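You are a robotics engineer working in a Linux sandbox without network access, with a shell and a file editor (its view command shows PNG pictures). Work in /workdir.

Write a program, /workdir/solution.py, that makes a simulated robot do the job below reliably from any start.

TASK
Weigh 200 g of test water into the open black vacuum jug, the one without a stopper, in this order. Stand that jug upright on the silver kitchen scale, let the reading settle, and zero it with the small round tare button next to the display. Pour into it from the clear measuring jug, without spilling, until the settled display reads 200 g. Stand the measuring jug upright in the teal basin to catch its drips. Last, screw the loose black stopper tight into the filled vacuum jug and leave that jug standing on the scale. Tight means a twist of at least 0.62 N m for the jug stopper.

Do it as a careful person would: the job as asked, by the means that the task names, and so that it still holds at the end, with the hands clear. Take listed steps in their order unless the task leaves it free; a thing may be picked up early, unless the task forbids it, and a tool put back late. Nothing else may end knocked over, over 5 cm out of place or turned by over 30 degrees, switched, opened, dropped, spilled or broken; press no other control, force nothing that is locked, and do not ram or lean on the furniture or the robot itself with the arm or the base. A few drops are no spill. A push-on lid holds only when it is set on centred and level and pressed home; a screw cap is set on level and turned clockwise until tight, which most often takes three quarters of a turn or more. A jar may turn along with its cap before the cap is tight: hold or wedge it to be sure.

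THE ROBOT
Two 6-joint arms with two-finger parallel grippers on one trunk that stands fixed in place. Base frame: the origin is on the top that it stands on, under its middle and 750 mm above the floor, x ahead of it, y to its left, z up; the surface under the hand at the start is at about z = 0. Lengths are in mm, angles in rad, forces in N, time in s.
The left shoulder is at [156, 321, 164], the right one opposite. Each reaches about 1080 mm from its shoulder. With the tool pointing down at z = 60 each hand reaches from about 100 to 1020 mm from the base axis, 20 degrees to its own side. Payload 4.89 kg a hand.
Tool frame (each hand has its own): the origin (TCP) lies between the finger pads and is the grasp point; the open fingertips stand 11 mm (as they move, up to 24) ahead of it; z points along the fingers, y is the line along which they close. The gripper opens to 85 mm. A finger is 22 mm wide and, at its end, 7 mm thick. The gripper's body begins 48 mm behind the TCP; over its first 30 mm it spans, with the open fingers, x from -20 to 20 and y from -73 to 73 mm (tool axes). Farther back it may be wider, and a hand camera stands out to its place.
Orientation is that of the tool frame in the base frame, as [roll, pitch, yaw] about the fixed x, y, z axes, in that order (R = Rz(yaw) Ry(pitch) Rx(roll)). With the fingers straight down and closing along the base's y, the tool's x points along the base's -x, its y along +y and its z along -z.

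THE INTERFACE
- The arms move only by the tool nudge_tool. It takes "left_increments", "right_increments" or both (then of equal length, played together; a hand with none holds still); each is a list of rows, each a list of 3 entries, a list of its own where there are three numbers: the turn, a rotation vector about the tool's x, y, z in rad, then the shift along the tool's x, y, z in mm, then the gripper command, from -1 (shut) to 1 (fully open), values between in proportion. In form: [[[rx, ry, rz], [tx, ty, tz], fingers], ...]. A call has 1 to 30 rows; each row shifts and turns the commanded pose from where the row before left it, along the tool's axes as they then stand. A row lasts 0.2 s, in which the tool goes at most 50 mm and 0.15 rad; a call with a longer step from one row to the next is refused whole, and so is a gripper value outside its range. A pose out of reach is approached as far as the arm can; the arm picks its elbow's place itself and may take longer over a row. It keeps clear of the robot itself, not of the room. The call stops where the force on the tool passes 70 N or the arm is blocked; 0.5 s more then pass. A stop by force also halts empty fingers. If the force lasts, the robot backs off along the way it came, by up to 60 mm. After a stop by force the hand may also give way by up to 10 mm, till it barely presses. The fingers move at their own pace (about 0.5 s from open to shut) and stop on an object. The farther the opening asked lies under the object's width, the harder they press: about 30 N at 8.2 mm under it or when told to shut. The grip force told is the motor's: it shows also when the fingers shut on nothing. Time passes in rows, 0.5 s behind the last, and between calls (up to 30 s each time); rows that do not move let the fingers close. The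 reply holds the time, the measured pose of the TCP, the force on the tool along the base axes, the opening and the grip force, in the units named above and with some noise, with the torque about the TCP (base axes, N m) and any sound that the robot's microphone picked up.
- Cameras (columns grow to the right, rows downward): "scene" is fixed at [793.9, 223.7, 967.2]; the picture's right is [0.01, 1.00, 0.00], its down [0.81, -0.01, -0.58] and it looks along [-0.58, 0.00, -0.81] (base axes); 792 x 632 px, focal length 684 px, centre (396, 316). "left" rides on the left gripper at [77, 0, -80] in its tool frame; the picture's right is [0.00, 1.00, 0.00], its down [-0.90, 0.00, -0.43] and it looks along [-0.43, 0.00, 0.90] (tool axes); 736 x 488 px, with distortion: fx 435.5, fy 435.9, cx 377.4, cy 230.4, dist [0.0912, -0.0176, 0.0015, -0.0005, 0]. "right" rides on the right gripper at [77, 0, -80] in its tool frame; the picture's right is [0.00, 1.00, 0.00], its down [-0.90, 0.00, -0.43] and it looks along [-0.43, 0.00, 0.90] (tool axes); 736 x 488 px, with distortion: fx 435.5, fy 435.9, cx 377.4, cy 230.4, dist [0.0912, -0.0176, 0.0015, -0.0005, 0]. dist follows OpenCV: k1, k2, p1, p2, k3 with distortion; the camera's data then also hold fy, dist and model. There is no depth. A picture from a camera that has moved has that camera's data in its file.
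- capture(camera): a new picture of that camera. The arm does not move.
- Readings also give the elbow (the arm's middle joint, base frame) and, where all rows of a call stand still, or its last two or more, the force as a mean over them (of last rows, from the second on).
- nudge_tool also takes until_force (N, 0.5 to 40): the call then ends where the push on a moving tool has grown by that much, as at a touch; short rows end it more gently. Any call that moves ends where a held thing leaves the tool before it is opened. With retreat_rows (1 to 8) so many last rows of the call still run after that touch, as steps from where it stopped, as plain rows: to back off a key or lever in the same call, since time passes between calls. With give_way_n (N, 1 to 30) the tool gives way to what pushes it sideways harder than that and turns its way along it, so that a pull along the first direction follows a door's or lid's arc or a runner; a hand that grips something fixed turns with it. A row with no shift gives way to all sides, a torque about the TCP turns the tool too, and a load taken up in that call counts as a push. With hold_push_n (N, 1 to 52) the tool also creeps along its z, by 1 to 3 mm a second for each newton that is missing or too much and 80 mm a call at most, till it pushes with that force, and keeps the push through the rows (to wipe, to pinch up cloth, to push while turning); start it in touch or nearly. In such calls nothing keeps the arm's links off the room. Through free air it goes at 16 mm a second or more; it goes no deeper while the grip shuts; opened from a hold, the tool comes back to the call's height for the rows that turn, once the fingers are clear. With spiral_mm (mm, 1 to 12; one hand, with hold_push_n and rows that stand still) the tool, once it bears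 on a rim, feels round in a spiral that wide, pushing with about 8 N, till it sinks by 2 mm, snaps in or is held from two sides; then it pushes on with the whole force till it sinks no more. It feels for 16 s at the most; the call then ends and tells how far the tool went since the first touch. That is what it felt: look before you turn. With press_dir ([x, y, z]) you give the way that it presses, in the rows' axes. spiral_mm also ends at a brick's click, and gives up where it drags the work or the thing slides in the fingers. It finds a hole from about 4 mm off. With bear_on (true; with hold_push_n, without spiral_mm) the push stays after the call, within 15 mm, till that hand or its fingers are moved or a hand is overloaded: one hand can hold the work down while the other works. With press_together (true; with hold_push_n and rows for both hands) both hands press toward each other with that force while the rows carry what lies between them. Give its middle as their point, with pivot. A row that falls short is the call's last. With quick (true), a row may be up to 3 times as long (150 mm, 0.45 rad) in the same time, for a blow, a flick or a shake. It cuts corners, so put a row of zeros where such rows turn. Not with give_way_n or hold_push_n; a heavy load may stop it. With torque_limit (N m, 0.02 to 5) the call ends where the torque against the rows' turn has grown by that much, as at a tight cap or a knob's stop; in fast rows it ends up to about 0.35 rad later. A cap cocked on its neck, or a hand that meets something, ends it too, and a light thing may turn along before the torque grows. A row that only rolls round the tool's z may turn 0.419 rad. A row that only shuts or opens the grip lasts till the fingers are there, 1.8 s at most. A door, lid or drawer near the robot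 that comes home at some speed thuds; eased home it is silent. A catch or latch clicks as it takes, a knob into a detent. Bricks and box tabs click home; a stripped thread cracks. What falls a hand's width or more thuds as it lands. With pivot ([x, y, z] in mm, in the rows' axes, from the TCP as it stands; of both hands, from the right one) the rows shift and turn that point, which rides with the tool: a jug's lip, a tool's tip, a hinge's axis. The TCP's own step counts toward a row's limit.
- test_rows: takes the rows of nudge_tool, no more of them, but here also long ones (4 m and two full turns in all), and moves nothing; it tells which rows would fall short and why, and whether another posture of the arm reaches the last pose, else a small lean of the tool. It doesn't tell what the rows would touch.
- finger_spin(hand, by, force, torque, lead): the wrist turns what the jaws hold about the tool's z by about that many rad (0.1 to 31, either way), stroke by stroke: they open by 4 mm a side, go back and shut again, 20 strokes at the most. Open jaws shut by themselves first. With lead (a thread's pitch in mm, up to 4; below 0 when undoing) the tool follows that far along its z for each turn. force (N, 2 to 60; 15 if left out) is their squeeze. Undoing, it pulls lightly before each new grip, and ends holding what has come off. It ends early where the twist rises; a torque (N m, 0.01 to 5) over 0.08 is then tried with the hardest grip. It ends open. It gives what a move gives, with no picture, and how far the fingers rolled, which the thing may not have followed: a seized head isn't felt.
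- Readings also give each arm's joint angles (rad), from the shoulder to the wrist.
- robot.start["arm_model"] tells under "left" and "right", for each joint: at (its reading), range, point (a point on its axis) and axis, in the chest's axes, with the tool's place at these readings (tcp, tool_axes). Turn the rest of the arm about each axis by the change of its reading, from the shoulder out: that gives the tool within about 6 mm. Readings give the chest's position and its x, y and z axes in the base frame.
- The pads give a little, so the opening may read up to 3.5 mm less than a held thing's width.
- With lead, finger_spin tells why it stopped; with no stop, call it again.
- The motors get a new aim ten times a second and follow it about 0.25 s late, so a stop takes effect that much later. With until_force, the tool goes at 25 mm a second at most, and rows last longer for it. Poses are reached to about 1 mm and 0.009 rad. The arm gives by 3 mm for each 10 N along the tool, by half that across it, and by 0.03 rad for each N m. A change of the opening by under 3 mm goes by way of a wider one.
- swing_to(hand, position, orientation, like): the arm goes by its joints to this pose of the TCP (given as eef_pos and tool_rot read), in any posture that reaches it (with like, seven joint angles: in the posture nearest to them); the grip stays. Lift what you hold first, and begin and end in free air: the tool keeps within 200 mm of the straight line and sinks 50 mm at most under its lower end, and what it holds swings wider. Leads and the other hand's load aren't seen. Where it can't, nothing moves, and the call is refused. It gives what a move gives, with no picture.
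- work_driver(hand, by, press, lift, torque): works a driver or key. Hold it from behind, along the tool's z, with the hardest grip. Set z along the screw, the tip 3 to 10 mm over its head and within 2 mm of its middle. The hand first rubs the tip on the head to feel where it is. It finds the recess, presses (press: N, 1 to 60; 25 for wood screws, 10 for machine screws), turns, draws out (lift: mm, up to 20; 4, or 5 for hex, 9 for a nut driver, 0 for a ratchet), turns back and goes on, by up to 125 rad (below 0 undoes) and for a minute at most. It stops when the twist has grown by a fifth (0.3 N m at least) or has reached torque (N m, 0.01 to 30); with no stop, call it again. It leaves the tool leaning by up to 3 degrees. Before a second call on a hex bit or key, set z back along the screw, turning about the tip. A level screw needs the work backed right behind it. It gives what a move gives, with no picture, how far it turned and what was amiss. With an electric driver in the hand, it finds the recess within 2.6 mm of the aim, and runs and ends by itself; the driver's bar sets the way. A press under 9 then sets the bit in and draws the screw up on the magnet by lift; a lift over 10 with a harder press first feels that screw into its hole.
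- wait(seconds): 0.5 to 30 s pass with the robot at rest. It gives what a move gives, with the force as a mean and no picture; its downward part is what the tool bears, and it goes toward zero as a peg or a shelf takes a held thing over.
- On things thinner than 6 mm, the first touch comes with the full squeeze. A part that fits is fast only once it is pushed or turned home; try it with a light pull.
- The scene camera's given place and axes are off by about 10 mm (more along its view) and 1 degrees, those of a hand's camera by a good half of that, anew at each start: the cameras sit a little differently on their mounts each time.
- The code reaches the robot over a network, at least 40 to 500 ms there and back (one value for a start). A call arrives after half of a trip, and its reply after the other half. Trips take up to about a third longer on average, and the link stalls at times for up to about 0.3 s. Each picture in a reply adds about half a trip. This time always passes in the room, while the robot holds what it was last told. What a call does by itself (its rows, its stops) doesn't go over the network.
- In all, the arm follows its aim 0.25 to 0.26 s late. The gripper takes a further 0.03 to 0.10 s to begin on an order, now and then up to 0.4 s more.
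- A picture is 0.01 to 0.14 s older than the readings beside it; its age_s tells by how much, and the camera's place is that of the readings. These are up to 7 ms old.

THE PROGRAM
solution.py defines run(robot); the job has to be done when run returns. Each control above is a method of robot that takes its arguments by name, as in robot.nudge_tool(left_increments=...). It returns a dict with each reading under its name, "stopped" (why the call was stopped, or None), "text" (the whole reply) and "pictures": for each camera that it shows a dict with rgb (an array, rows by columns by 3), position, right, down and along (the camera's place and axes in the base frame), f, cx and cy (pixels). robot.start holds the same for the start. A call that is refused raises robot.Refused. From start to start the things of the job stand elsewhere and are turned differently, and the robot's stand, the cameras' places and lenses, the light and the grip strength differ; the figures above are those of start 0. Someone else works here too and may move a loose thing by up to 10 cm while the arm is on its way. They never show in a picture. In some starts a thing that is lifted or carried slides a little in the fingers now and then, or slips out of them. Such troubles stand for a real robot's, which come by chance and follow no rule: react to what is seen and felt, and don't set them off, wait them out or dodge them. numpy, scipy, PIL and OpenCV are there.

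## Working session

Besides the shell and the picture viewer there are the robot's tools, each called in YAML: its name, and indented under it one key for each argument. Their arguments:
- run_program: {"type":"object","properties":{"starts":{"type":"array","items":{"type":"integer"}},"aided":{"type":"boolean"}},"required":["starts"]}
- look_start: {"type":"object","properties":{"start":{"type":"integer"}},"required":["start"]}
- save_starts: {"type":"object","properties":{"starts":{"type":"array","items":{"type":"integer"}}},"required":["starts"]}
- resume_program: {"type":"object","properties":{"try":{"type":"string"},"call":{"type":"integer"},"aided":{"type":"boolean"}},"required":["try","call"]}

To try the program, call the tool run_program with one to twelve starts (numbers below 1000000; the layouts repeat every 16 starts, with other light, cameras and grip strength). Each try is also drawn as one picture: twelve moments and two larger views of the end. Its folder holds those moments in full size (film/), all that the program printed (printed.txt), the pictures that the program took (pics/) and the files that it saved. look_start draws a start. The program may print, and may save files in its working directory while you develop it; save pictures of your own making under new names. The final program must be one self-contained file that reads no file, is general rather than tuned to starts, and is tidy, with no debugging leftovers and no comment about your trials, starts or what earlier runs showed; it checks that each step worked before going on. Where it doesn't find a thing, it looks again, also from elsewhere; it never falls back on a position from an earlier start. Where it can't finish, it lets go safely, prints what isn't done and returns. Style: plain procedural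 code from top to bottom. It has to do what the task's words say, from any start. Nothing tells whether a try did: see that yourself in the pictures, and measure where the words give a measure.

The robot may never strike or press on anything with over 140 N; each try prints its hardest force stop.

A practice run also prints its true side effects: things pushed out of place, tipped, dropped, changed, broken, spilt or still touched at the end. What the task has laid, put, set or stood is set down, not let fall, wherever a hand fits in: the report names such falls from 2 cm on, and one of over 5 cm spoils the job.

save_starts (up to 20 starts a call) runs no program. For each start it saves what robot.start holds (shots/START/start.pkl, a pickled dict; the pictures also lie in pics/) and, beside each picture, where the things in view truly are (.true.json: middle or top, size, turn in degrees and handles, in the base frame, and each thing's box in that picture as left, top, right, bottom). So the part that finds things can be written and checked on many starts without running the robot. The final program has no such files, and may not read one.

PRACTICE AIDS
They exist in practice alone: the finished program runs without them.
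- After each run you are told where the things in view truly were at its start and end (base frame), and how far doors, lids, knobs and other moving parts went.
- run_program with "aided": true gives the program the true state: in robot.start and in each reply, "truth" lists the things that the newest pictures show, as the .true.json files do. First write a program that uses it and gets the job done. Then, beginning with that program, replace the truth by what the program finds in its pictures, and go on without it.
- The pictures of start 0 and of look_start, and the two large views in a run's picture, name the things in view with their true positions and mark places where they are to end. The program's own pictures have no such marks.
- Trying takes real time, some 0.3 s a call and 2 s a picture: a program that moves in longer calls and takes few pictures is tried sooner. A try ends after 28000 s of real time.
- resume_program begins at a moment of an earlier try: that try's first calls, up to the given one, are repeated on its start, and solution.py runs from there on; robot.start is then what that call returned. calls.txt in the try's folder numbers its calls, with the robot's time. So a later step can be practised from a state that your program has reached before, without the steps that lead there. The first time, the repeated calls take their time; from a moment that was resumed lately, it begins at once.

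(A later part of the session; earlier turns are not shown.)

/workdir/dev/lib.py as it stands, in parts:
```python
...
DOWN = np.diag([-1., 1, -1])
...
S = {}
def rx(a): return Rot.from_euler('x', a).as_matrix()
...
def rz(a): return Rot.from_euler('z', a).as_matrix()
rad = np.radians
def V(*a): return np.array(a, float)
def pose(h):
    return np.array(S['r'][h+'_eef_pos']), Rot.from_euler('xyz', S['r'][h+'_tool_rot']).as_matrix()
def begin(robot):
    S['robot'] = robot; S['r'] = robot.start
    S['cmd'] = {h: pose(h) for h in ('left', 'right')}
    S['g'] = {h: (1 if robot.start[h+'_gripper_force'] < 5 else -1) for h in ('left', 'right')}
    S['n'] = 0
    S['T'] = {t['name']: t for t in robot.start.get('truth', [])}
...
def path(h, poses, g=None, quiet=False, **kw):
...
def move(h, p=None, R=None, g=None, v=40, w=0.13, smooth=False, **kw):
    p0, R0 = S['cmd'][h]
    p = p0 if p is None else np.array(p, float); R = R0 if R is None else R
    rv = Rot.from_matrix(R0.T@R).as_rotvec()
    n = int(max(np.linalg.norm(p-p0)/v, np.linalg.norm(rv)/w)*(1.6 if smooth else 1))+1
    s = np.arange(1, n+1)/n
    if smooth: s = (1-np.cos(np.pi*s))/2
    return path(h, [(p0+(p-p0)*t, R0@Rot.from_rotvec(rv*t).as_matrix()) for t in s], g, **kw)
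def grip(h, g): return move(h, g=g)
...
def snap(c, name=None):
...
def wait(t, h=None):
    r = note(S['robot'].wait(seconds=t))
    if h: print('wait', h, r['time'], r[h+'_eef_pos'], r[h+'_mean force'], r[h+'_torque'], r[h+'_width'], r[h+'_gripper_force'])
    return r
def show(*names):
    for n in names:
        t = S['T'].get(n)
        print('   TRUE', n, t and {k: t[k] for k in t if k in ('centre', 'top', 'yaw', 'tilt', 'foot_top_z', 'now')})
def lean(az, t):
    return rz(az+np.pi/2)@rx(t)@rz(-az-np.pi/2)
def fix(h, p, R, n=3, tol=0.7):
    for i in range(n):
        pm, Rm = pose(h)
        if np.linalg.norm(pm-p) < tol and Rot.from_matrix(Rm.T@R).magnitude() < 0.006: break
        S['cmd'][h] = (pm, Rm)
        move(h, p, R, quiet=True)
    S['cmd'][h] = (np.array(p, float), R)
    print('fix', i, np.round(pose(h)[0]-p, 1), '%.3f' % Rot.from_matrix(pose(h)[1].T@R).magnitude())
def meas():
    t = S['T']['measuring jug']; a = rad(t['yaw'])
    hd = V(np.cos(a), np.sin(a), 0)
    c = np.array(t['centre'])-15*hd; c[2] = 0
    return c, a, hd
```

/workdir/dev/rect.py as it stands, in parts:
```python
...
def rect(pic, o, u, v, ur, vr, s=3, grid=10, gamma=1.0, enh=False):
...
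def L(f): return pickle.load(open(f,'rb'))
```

```bash
cd /workdir
sed -i 's/^S = {}$/S = {}\nsys.stdout = open("log.txt", "w", buffering=1)/' dev/lib.py
python3 - <<'EOF'
import numpy as np
x,y,z=np.meshgrid(np.arange(-75,76,1.),np.arange(-62,63,1.),np.arange(2.5,145,1.))
m=np.hypot(x,y)<46.5+0.083*z
for th in range(45,85,3):
    t=np.radians(th); h=-(x-71)*np.sin(t)+(z-145)*np.cos(t)
    k=m&(h<0); print(th,k.sum()/1000,x[k].mean().round(),z[k].mean().round())
EOF
cat > dev/exp5.py <<'EOF'

def run(robot):
    begin(robot); snap('scene')
    t, r, zz = 35, 78, 122
    c, a, hd = meas()
    R = lean(a, rad(t))@rz(a)@DOWN; z = R[:, 2]
    g = c+hd*r+V(0, 0, zz)
    move('right', g-z*70, R, g=0.2, quiet=True); fix('right', g-z*70, R)
    move('right', g, R, v=10, until_force=4)
    grip('right', -1)
    p, R = pose('right')
    lip = R.T@(c-hd*72+V(0, 0, 145)-p)
    mouth = V(257.8, 173, 218)
    def at(L, th):
        Rt = rx(-rad(th))@R
        return L-Rt@lip, Rt
    move('right', p+V(0, 0, 130), R, v=15, smooth=True); wait(2, 'right'); snap('right'); snap('scene'); show('measuring jug')
    move('right', *at(mouth+V(0, -90, 70), 0), v=25, smooth=True)
    path('right', [at(mouth+V(0, -90+80*s, 70-40*s), 48*s) for s in (1-np.cos(np.linspace(0, np.pi, 26)[1:]))/2])
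    wait(1, 'right'); snap('right'); snap('scene'); snap('left'); show('measuring jug')
    for th in range(50, 70):
        move('right', *at(mouth+V(0, -10, 30-(th-48)*0.4), th), quiet=True)
        pic = snap('left', 'd%02d_a' % th); tt = S['r']['time']
        r = wait(2.5)
        Rm = pose('right')[1]
        snap('left', 'd%02d_b' % th)
        print(th, tt, 'meas tilt %.2f' % np.degrees(Rot.from_matrix(Rm@R.T).magnitude()), r['right_mean force'], r['right_torque'], S['T']['measuring jug']['tilt'], [l for l in r['text'].split('\n') if 'heard' in l])
        if th % 5 == 0: snap('scene')
EOF
cat dev/lib.py dev/exp5.py > solution.py
```

```text
45 577.608 11.0 46.0
48 513.464 13.0 44.0
51 444.126 15.0 42.0
54 372.004 19.0 40.0
57 302.696 23.0 39.0
60 238.576 26.0 38.0
63 180.388 30.0 36.0
66 128.602 33.0 34.0
69 84.265 36.0 32.0
72 47.753 40.0 29.0
75 20.129 43.0 24.0
78 3.602 45.0 15.0
81 0.0 nan nan
84 0.0 nan nan<stdin>:6: RuntimeWarning: Mean of empty slice.
numpy/_core/_methods.py:144: RuntimeWarning: invalid value encountered in scalar divide
  ret = ret.dtype.type(ret / rcount)
```

resume_program:
  try: "005_start0"
  call: 51
  aided: true

```text
start 0: the program ran to its end; ended at 213 s after 99 calls; force stops 0; side effects: measure tipped; spilled 42 ml or g; measure is still touched; something was spilt; picture: runs/007_start0/film.png
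truly, at the start (base frame, mm): vacuum jug middle [346.0, 396.0, 100.0], turned -179.0 degrees; kitchen scale pan top [258.0, 177.0, 18.0], turned -90.0 degrees; kitchen scale tare button middle [173.0, 125.0, 19.0], slid to -0.0 (shut 0.0, open 2.0); measuring jug middle [420.0, -88.0, 73.0], turned -90.0 degrees; basin top [460.0, 157.0, 4.0], turned -90.0 degrees; tester head middle [537.0, 580.0, 394.0], slid to 0.0 (shut 0.0, open 107.0); limit switch plunger middle [600.0, 526.0, 265.0], slid to -0.0 (shut 0.0, open 8.0); yellow test button middle [414.0, 770.0, 95.0], slid to -0.0 (shut 0.0, open 4.0); plastic basin middle [460.0, 157.0, 28.0], turned -90.0 degrees
truly, at the end (base frame, mm): vacuum jug middle [264.0, 191.0, 118.0], turned -109.0 degrees; kitchen scale tare button middle [173.0, 125.0, 19.0], slid to -0.0 (shut 0.0, open 2.0); measuring jug middle [258.0, 59.0, 297.0], turned -90.0 degrees; basin top [460.0, 157.0, 4.0], turned -90.0 degrees; kitchen scale middle [240.0, 177.0, 9.0], turned -90.0 degrees; jug stopper middle [250.0, 17.0, 16.0], turned -90.0 degrees; jug base middle [240.0, -123.0, 90.0], turned 78.0 degrees; pressure screw middle [240.0, -123.0, 81.0], turned to -0.0 degrees (shut 0.0, open 180.0); jug base middle [240.0, -123.0, 66.0], turned -88.0 degrees; plastic basin middle [460.0, 157.0, 28.0], turned -90.0 degrees; jug base middle [240.0, -123.0, 42.0], turned -9.0 degrees; jug base middle [240.0, -123.0, 18.0], turned 135.0 degrees
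truly, parts that move: kitchen scale tare button slides from 0 (shut) to 2 (open) mm: -0 at the start, -0 to -0 on the way, -0 at the end; tester head slides from 0 (shut) to 107 (open) mm: 0 at the start, 0 to 0 on the way, 0 at the end; limit switch plunger slides from 0 (shut) to 8 (open) mm: -0 at the start, -0 to -0 on the way, -0 at the end; yellow test button slides from 0 (shut) to 4 (open) mm: -0 at the start, -0 to -0 on the way, -0 at the end; pressure screw turns from 0 (shut) to 180 (open) degrees: -0 at the start, -0 to -0 on the way, -0 at the end; red main switch turns from 0 (shut) to 90 (open) degrees: 90 at the start, 90 to 90 on the way, 90 at the end; green start button slides from 0 (shut) to 4 (open) mm: -0 at the start, -0 to -0 on the way, -0 at the end; red stop button slides from 0 (shut) to 4 (open) mm: -0 at the start, -0 to -0 on the way, -0 at the end
```

```bash
cd /workdir && P=runs/007_start0; sed -e 's/ q \[.*\]//' $P/log.txt | cut -c1-200; python3 - <<'EOF'
import cv2,glob,numpy as np
P='runs/007_start0/'
fs=sorted(glob.glob(P+'my_d*'))
cr=[]
for f in fs:
    im=cv2.imread(f); c=cv2.getRectSubPix(im,(120,120),(352,186)); 
    c=cv2.warpAffine(c,cv2.getRotationMatrix2D((60,60),180-40,1),(120,120))[35:85]; cv2.putText(c,f[-9:-4],(0,9),0,0.35,(0,0,255)); cr.append(c)
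top=np.vstack([np.hstack(cr[i:i+10]) for i in range(0,40,10)])
sc=sorted(glob.glob(P+'my_*scene.png'))
b=np.hstack([cv2.imread(sc[-1])[50:450,100:600],cv2.resize(cv2.imread(fs[-2]),(700,464))[:400]])
cv2.imwrite('dev/a.png',np.vstack([top,b]))
EOF
```

```text
fix 1 [ 0.5 -0.2  0.4] 0.005
right t 89.5 cmd [ 420. -151.  122.] at [420.1, -152.4, 122.2] aerr 0.003 F [0.2, -0.8, 0.2] [0.01, 0.02, 0.01] w 51.3 0.1 
right t 91.3 cmd [ 420. -151.  122.] at [420.0, -152.7, 122.7] aerr 0.004 F [1.1, -3.1, 0.4] [-0.07, 0.02, 0.03] w 21.1 29.6 
right t 94.8 cmd [ 420.  -152.7  252.7] at [419.3, -154.9, 251.5] aerr 0.004 F [0.5, 0.4, -5.4] [-0.37, 0.03, -0.02] w 21.1 29.3 
wait right 97.6 [419.3, -154.8, 252.0] [-0.07, -0.21, -5.22] [-0.33, 0.01, -0.01] 21.1 29.7
   TRUE measuring jug {'centre': [420.0, -95.0, 197.0], 'yaw': -90.0, 'tilt': 5, 'foot_top_z': [117.0, 276.0]}
right t 101.6 cmd [257.8 -68.7 265.7] at [257.6, -69.8, 265.8] aerr 0.003 F [-0.3, -0.6, -5.9] [-0.41, 0.0, -0.02] w 21.1 29.7 
right t 107.3 cmd [257.8  44.9 345.8] at [257.2, 44.9, 345.3] aerr 0.007 F [0.2, 0.6, -5.8] [0.04, 0.03, -0.02] w 21.1 29.8 
wait right 109.1 [257.2, 45.0, 345.3] [0.16, 0.01, -5.45] [0.03, 0.0, 0.01] 21.1 29.8
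   TRUE measuring jug {'centre': [258.0, 44.0, 264.0], 'yaw': -90.0, 'tilt': 52, 'foot_top_z': [150.0, 377.0]}
50 111.3 meas tilt 50.13 [0.1, -0.05, -5.69] [0.02, 0.01, -0.01] 55 []
51 116.7 meas tilt 50.99 [-0.07, 0.12, -5.48] [0.03, 0.0, 0.01] 55 []
52 121.8 meas tilt 51.91 [0.03, -0.06, -5.18] [0.03, 0.03, -0.01] 56 []
53 126.8 meas tilt 52.83 [-0.04, 0.05, -5.07] [0.07, 0.0, -0.02] 57 []
54 131.8 meas tilt 53.69 [0.01, -0.12, -4.89] [0.06, 0.01, -0.03] 58 []
55 136.8 meas tilt 54.83 [0.03, 0.14, -4.69] [0.1, -0.02, 0.0] 59 []
56 142.3 meas tilt 55.69 [-0.04, 0.09, -4.4] [0.03, 0.0, -0.01] 60 []
57 147.4 meas tilt 56.89 [0.01, 0.09, -4.34] [0.1, 0.01, 0.03] 61 []
58 152.4 meas tilt 57.93 [-0.01, 0.08, -4.02] [0.1, 0.02, -0.02] 62 []
59 157.5 meas tilt 58.79 [0.06, -0.03, -3.92] [0.09, -0.01, 0.02] 63 []
60 162.6 meas tilt 59.93 [0.06, -0.13, -3.6] [0.09, 0.01, 0.0] 64 []
61 168.0 meas tilt 60.73 [0.02, 0.0, -3.39] [0.08, -0.01, -0.03] 65 []
62 173.0 meas tilt 61.82 [0.13, -0.02, -3.31] [0.09, 0.0, 0.03] 66 []
63 178.0 meas tilt 63.03 [-0.14, -0.13, -3.2] [0.07, 0.02, -0.03] 67 []
64 183.0 meas tilt 63.89 [-0.12, 0.09, -3.1] [0.1, 0.0, -0.03] 68 []
65 188.0 meas tilt 64.69 [-0.03, 0.11, -3.2] [0.09, -0.02, 0.01] 69 []
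66 193.4 meas tilt 65.72 [0.09, 0.04, -2.8] [0.09, 0.0, 0.02] 70 []
67 198.5 meas tilt 66.69 [0.06, 0.11, -2.88] [0.08, -0.01, 0.02] 71 []
68 203.5 meas tilt 67.78 [-0.03, 0.24, -2.68] [0.11, -0.04, -0.01] 72 []
69 208.6 meas tilt 68.81 [-0.01, -0.01, -2.7] [0.06, -0.02, -0.02] 73 []
```

View /workdir/dev/a.png

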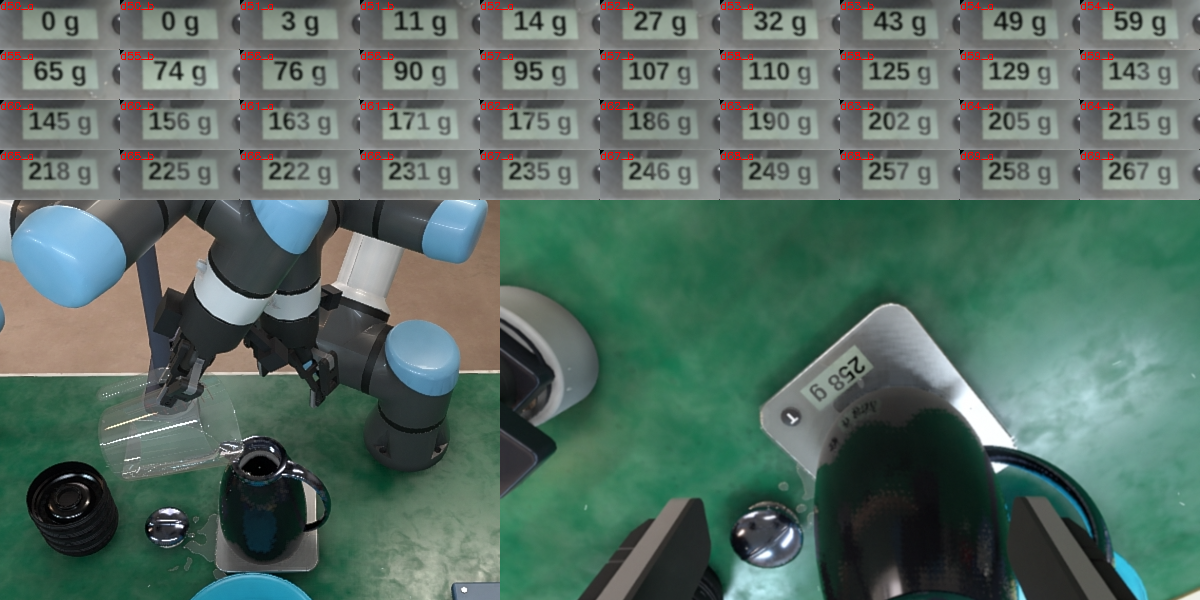

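```bash
cd /workdir && ls runs/007_start0/film; python3 - <<'EOF'
import cv2,glob,numpy as np
P='runs/007_start0/'
sc=sorted(glob.glob(P+'my_*scene.png'))
ims=[cv2.resize(cv2.imread(f)[230:440,220:430],(400,400),interpolation=cv2.INTER_CUBIC) for f in sc[-4:]]
l=[cv2.resize(cv2.imread(P+'my_d%s.png'%n)[180:488,180:488],(400,400),interpolation=cv2.INTER_CUBIC) for n in ('51_a','52_a','53_b','56_a')]
cv2.imwrite('dev/a.png',np.vstack([np.hstack(ims),np.hstack(l)]))
EOF
```

```text
00_79s.png
01_90s.png
02_95s.png
03_107s.png
04_116s.png
05_130s.png
06_141s.png
07_151s.png
08_167s.png
09_187s.png
10_192s.png
11_213s.png
```

View /workdir/dev/a.png

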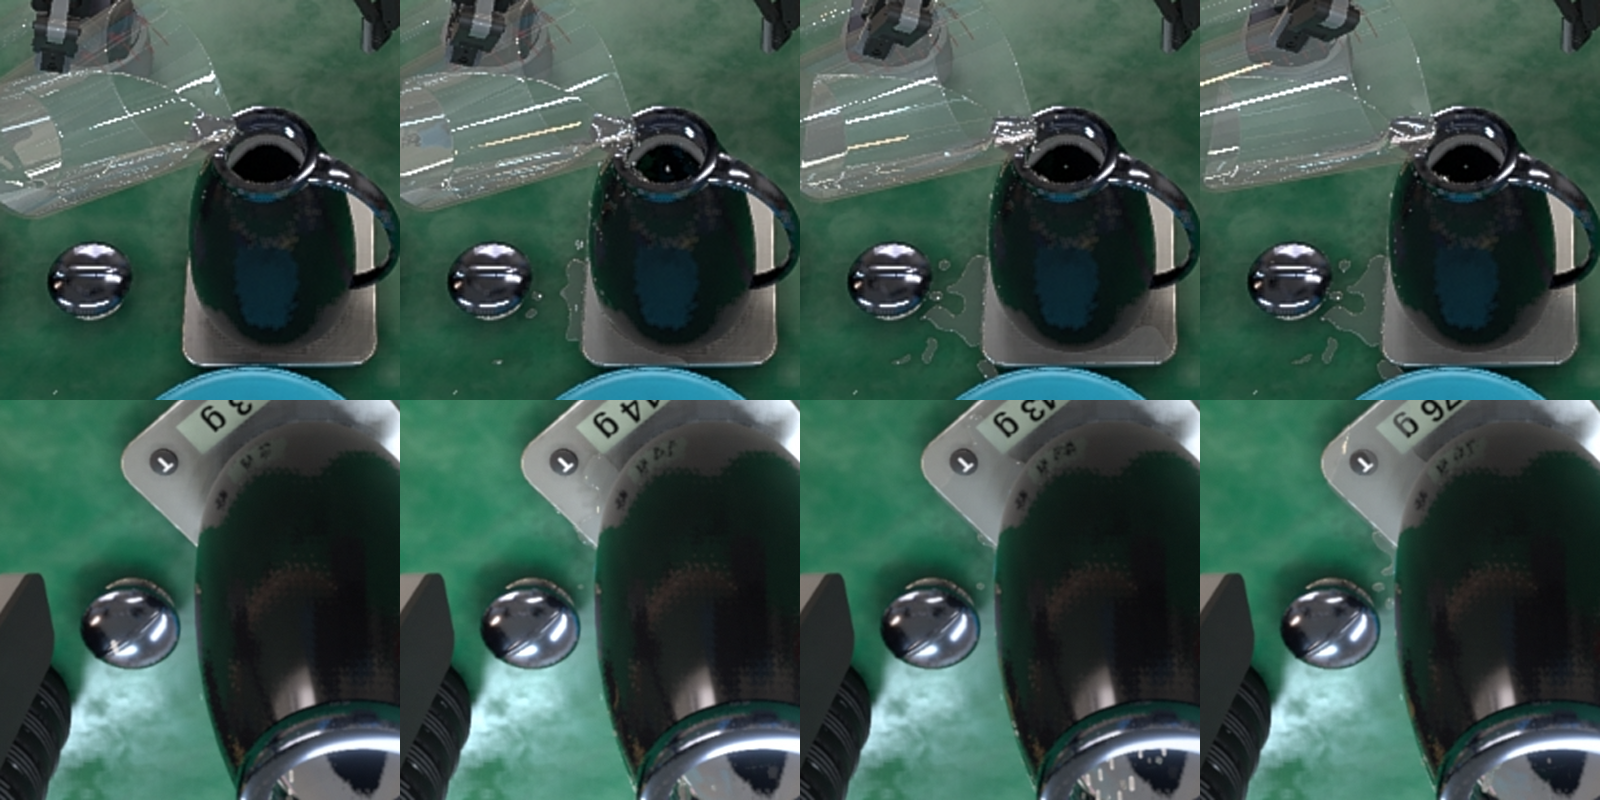

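```bash
cd /workdir
python3 -c "
import sys; sys.path.insert(0,'dev')
from rect import *
P='runs/003_start0/'
a=rect(L(P+'006_left.pkl'),[250,17,0],[1,0,0],[0,0,1],(-50,50),(-25,55),5,gamma=.6)
b=rect(L(P+'005_left.pkl'),[250,17,22],[1,0,0],[0,1,0],(-50,50),(-40,40),5,gamma=.6)
c=rect(L('runs/004_start0/003_right.pkl'),[0,0,125],[1,0,0],[0,1,0],(-100,100),(-80,80),2.5,gamma=.6)
sc=L('shots/3/start.pkl')['pictures']['scene']
d=rect(sc,[0,0,125],[1,0,0],[0,1,0],(-100,100),(-80,80),2.5,gamma=.6)
pic=L('runs/004_start0/010_left.pkl')
e=rect(pic,[460,157,4],[1,0,0],[0,1,0],(-125,125),(-100,100),2,gamma=1)
f=rect(pic,[460,157,56],[1,0,0],[0,1,0],(-125,125),(-100,100),2,gamma=1)
cv2.imwrite('dev/a.png',np.vstack([np.hstack([a,b,c]),np.hstack([e,f,d])]))
"
```

```text
(no output)
```

View /workdir/dev/a.png

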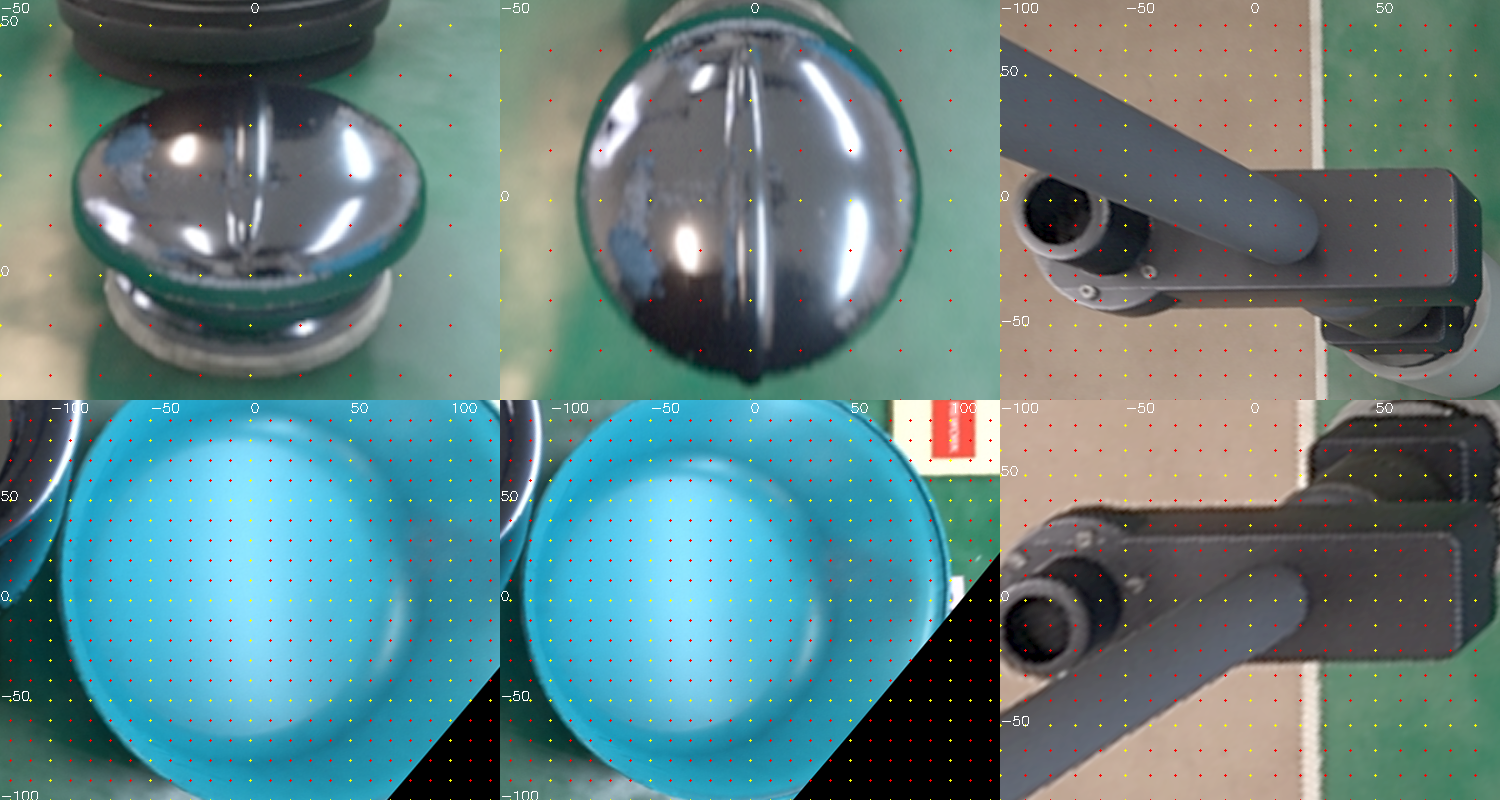

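```bash
cd /workdir
python3 -c "
import pickle, numpy as np
from scipy.spatial.transform import Rotation as Rot
for s in range(16):
    d=pickle.load(open(f'shots/{s}/start.pkl','rb'))
    p=d['pictures']['left']; R=Rot.from_euler('xyz',d['left_tool_rot']).as_matrix()
    print(s,d['left_joint angles'],d['right_joint angles'],np.round(R.T@(p['position']-d['left_eef_pos'])),p['cx'],p['dist'][0],d['left_tool_rot'][2],d['right_tool_rot'][2])
"
```

```text
0 [-0.773, -0.38, 0.0, 1.6, 1.22, 1.571, -0.773] [0.59, 0.269, 0.0, 1.014, 1.283, 1.571, 0.59] [ 78.   0. -80.] 377.4 0.0912 3.141 -3.142
1 [-0.284, -0.696, 0.0, 1.538, 0.841, 1.571, -0.284] [0.759, 0.246, 0.0, 0.965, 1.211, 1.571, 0.759] [ 78.  -0. -80.] 377.4 0.0912 -3.141 3.141
2 [-0.29, -0.358, 0.0, 1.616, 1.258, 1.571, -0.29] [0.009, -0.061, 0.0, 1.388, 1.326, 1.571, 0.009] [ 78.   1. -80.] 377.4 0.0912 3.141 3.142
3 [-0.25, -0.454, 0.0, 1.421, 0.969, 1.571, -0.25] [0.73, 0.166, 0.0, 1.225, 1.393, 1.571, 0.73] [ 77.  -1. -80.] 377.4 0.0912 3.142 3.142
4 [-1.304, -0.176, 0.0, 1.436, 1.258, 1.571, -1.304] [0.742, 0.23, 0.0, 0.972, 1.203, 1.571, 0.742] [ 76.   0. -80.] 377.4 0.0912 3.141 -3.141
5 [-0.124, -0.431, 0.0, 1.552, 1.121, 1.571, -0.124] [0.009, -0.065, 0.0, 1.41, 1.346, 1.571, 0.009] [ 77.  -1. -80.] 377.4 0.0912 -3.141 -3.142
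6 [-0.257, -0.297, 0.0, 1.447, 1.152, 1.571, -0.257] [0.009, -0.065, 0.0, 1.41, 1.346, 1.571, 0.009] [ 77.   1. -80.] 377.4 0.0912 3.142 3.141
7 [-0.059, -0.358, 0.0, 1.442, 1.084, 1.571, -0.059] [0.599, 0.066, 0.0, 1.091, 1.157, 1.571, 0.599] [ 76.  -1. -80.] 377.4 0.0912 -3.141 3.141
8 [2.386, -1.114, 0.0, 0.421, -0.693, 1.571, 2.386] [0.009, -0.059, 0.0, 1.382, 1.321, 1.571, 0.009] [ 77.  -1. -80.] 377.4 0.0912 3.142 -3.141
9 [-0.248, -0.438, 0.0, 1.381, 0.942, 1.571, -0.248] [0.009, -0.065, 0.0, 1.41, 1.346, 1.571, 0.009] [ 78.  -1. -81.] 377.4 0.0912 3.141 3.141
10 [-0.452, -0.421, 0.0, 1.545, 1.124, 1.571, -0.452] [0.707, 0.155, 0.0, 1.15, 1.304, 1.571, 0.707] [ 76.  -1. -80.] 377.4 0.0912 3.141 -3.142
11 [-0.086, -0.682, 0.0, 1.742, 1.061, 1.571, -0.086] [0.545, 0.227, 0.0, 1.004, 1.23, 1.571, 0.545] [ 77.   1. -80.] 377.4 0.0912 -3.142 3.142
12 [-1.644, -0.229, 0.0, 1.496, 1.267, 1.571, -1.644] [0.735, 0.237, 0.0, 0.92, 1.157, 1.571, 0.735] [ 76.  -1. -80.] 377.4 0.0912 3.142 3.141
13 [0.003, -0.298, 0.0, 1.374, 1.075, 1.571, 0.003] [0.009, -0.065, 0.0, 1.41, 1.346, 1.571, 0.009] [ 76.   0. -80.] 377.4 0.0912 -3.141 -3.141
14 [0.403, -0.185, 0.0, 1.358, 1.173, 1.571, 0.403] [0.009, -0.065, 0.0, 1.41, 1.346, 1.571, 0.009] [ 78.  -0. -80.] 377.4 0.0912 3.141 3.141
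15 [-1.712, -0.284, 0.0, 1.538, 1.253, 1.571, -1.712] [0.588, 0.264, 0.0, 1.031, 1.295, 1.571, 0.588] [ 77.  -1. -80.] 377.4 0.0912 -3.141 3.141
```

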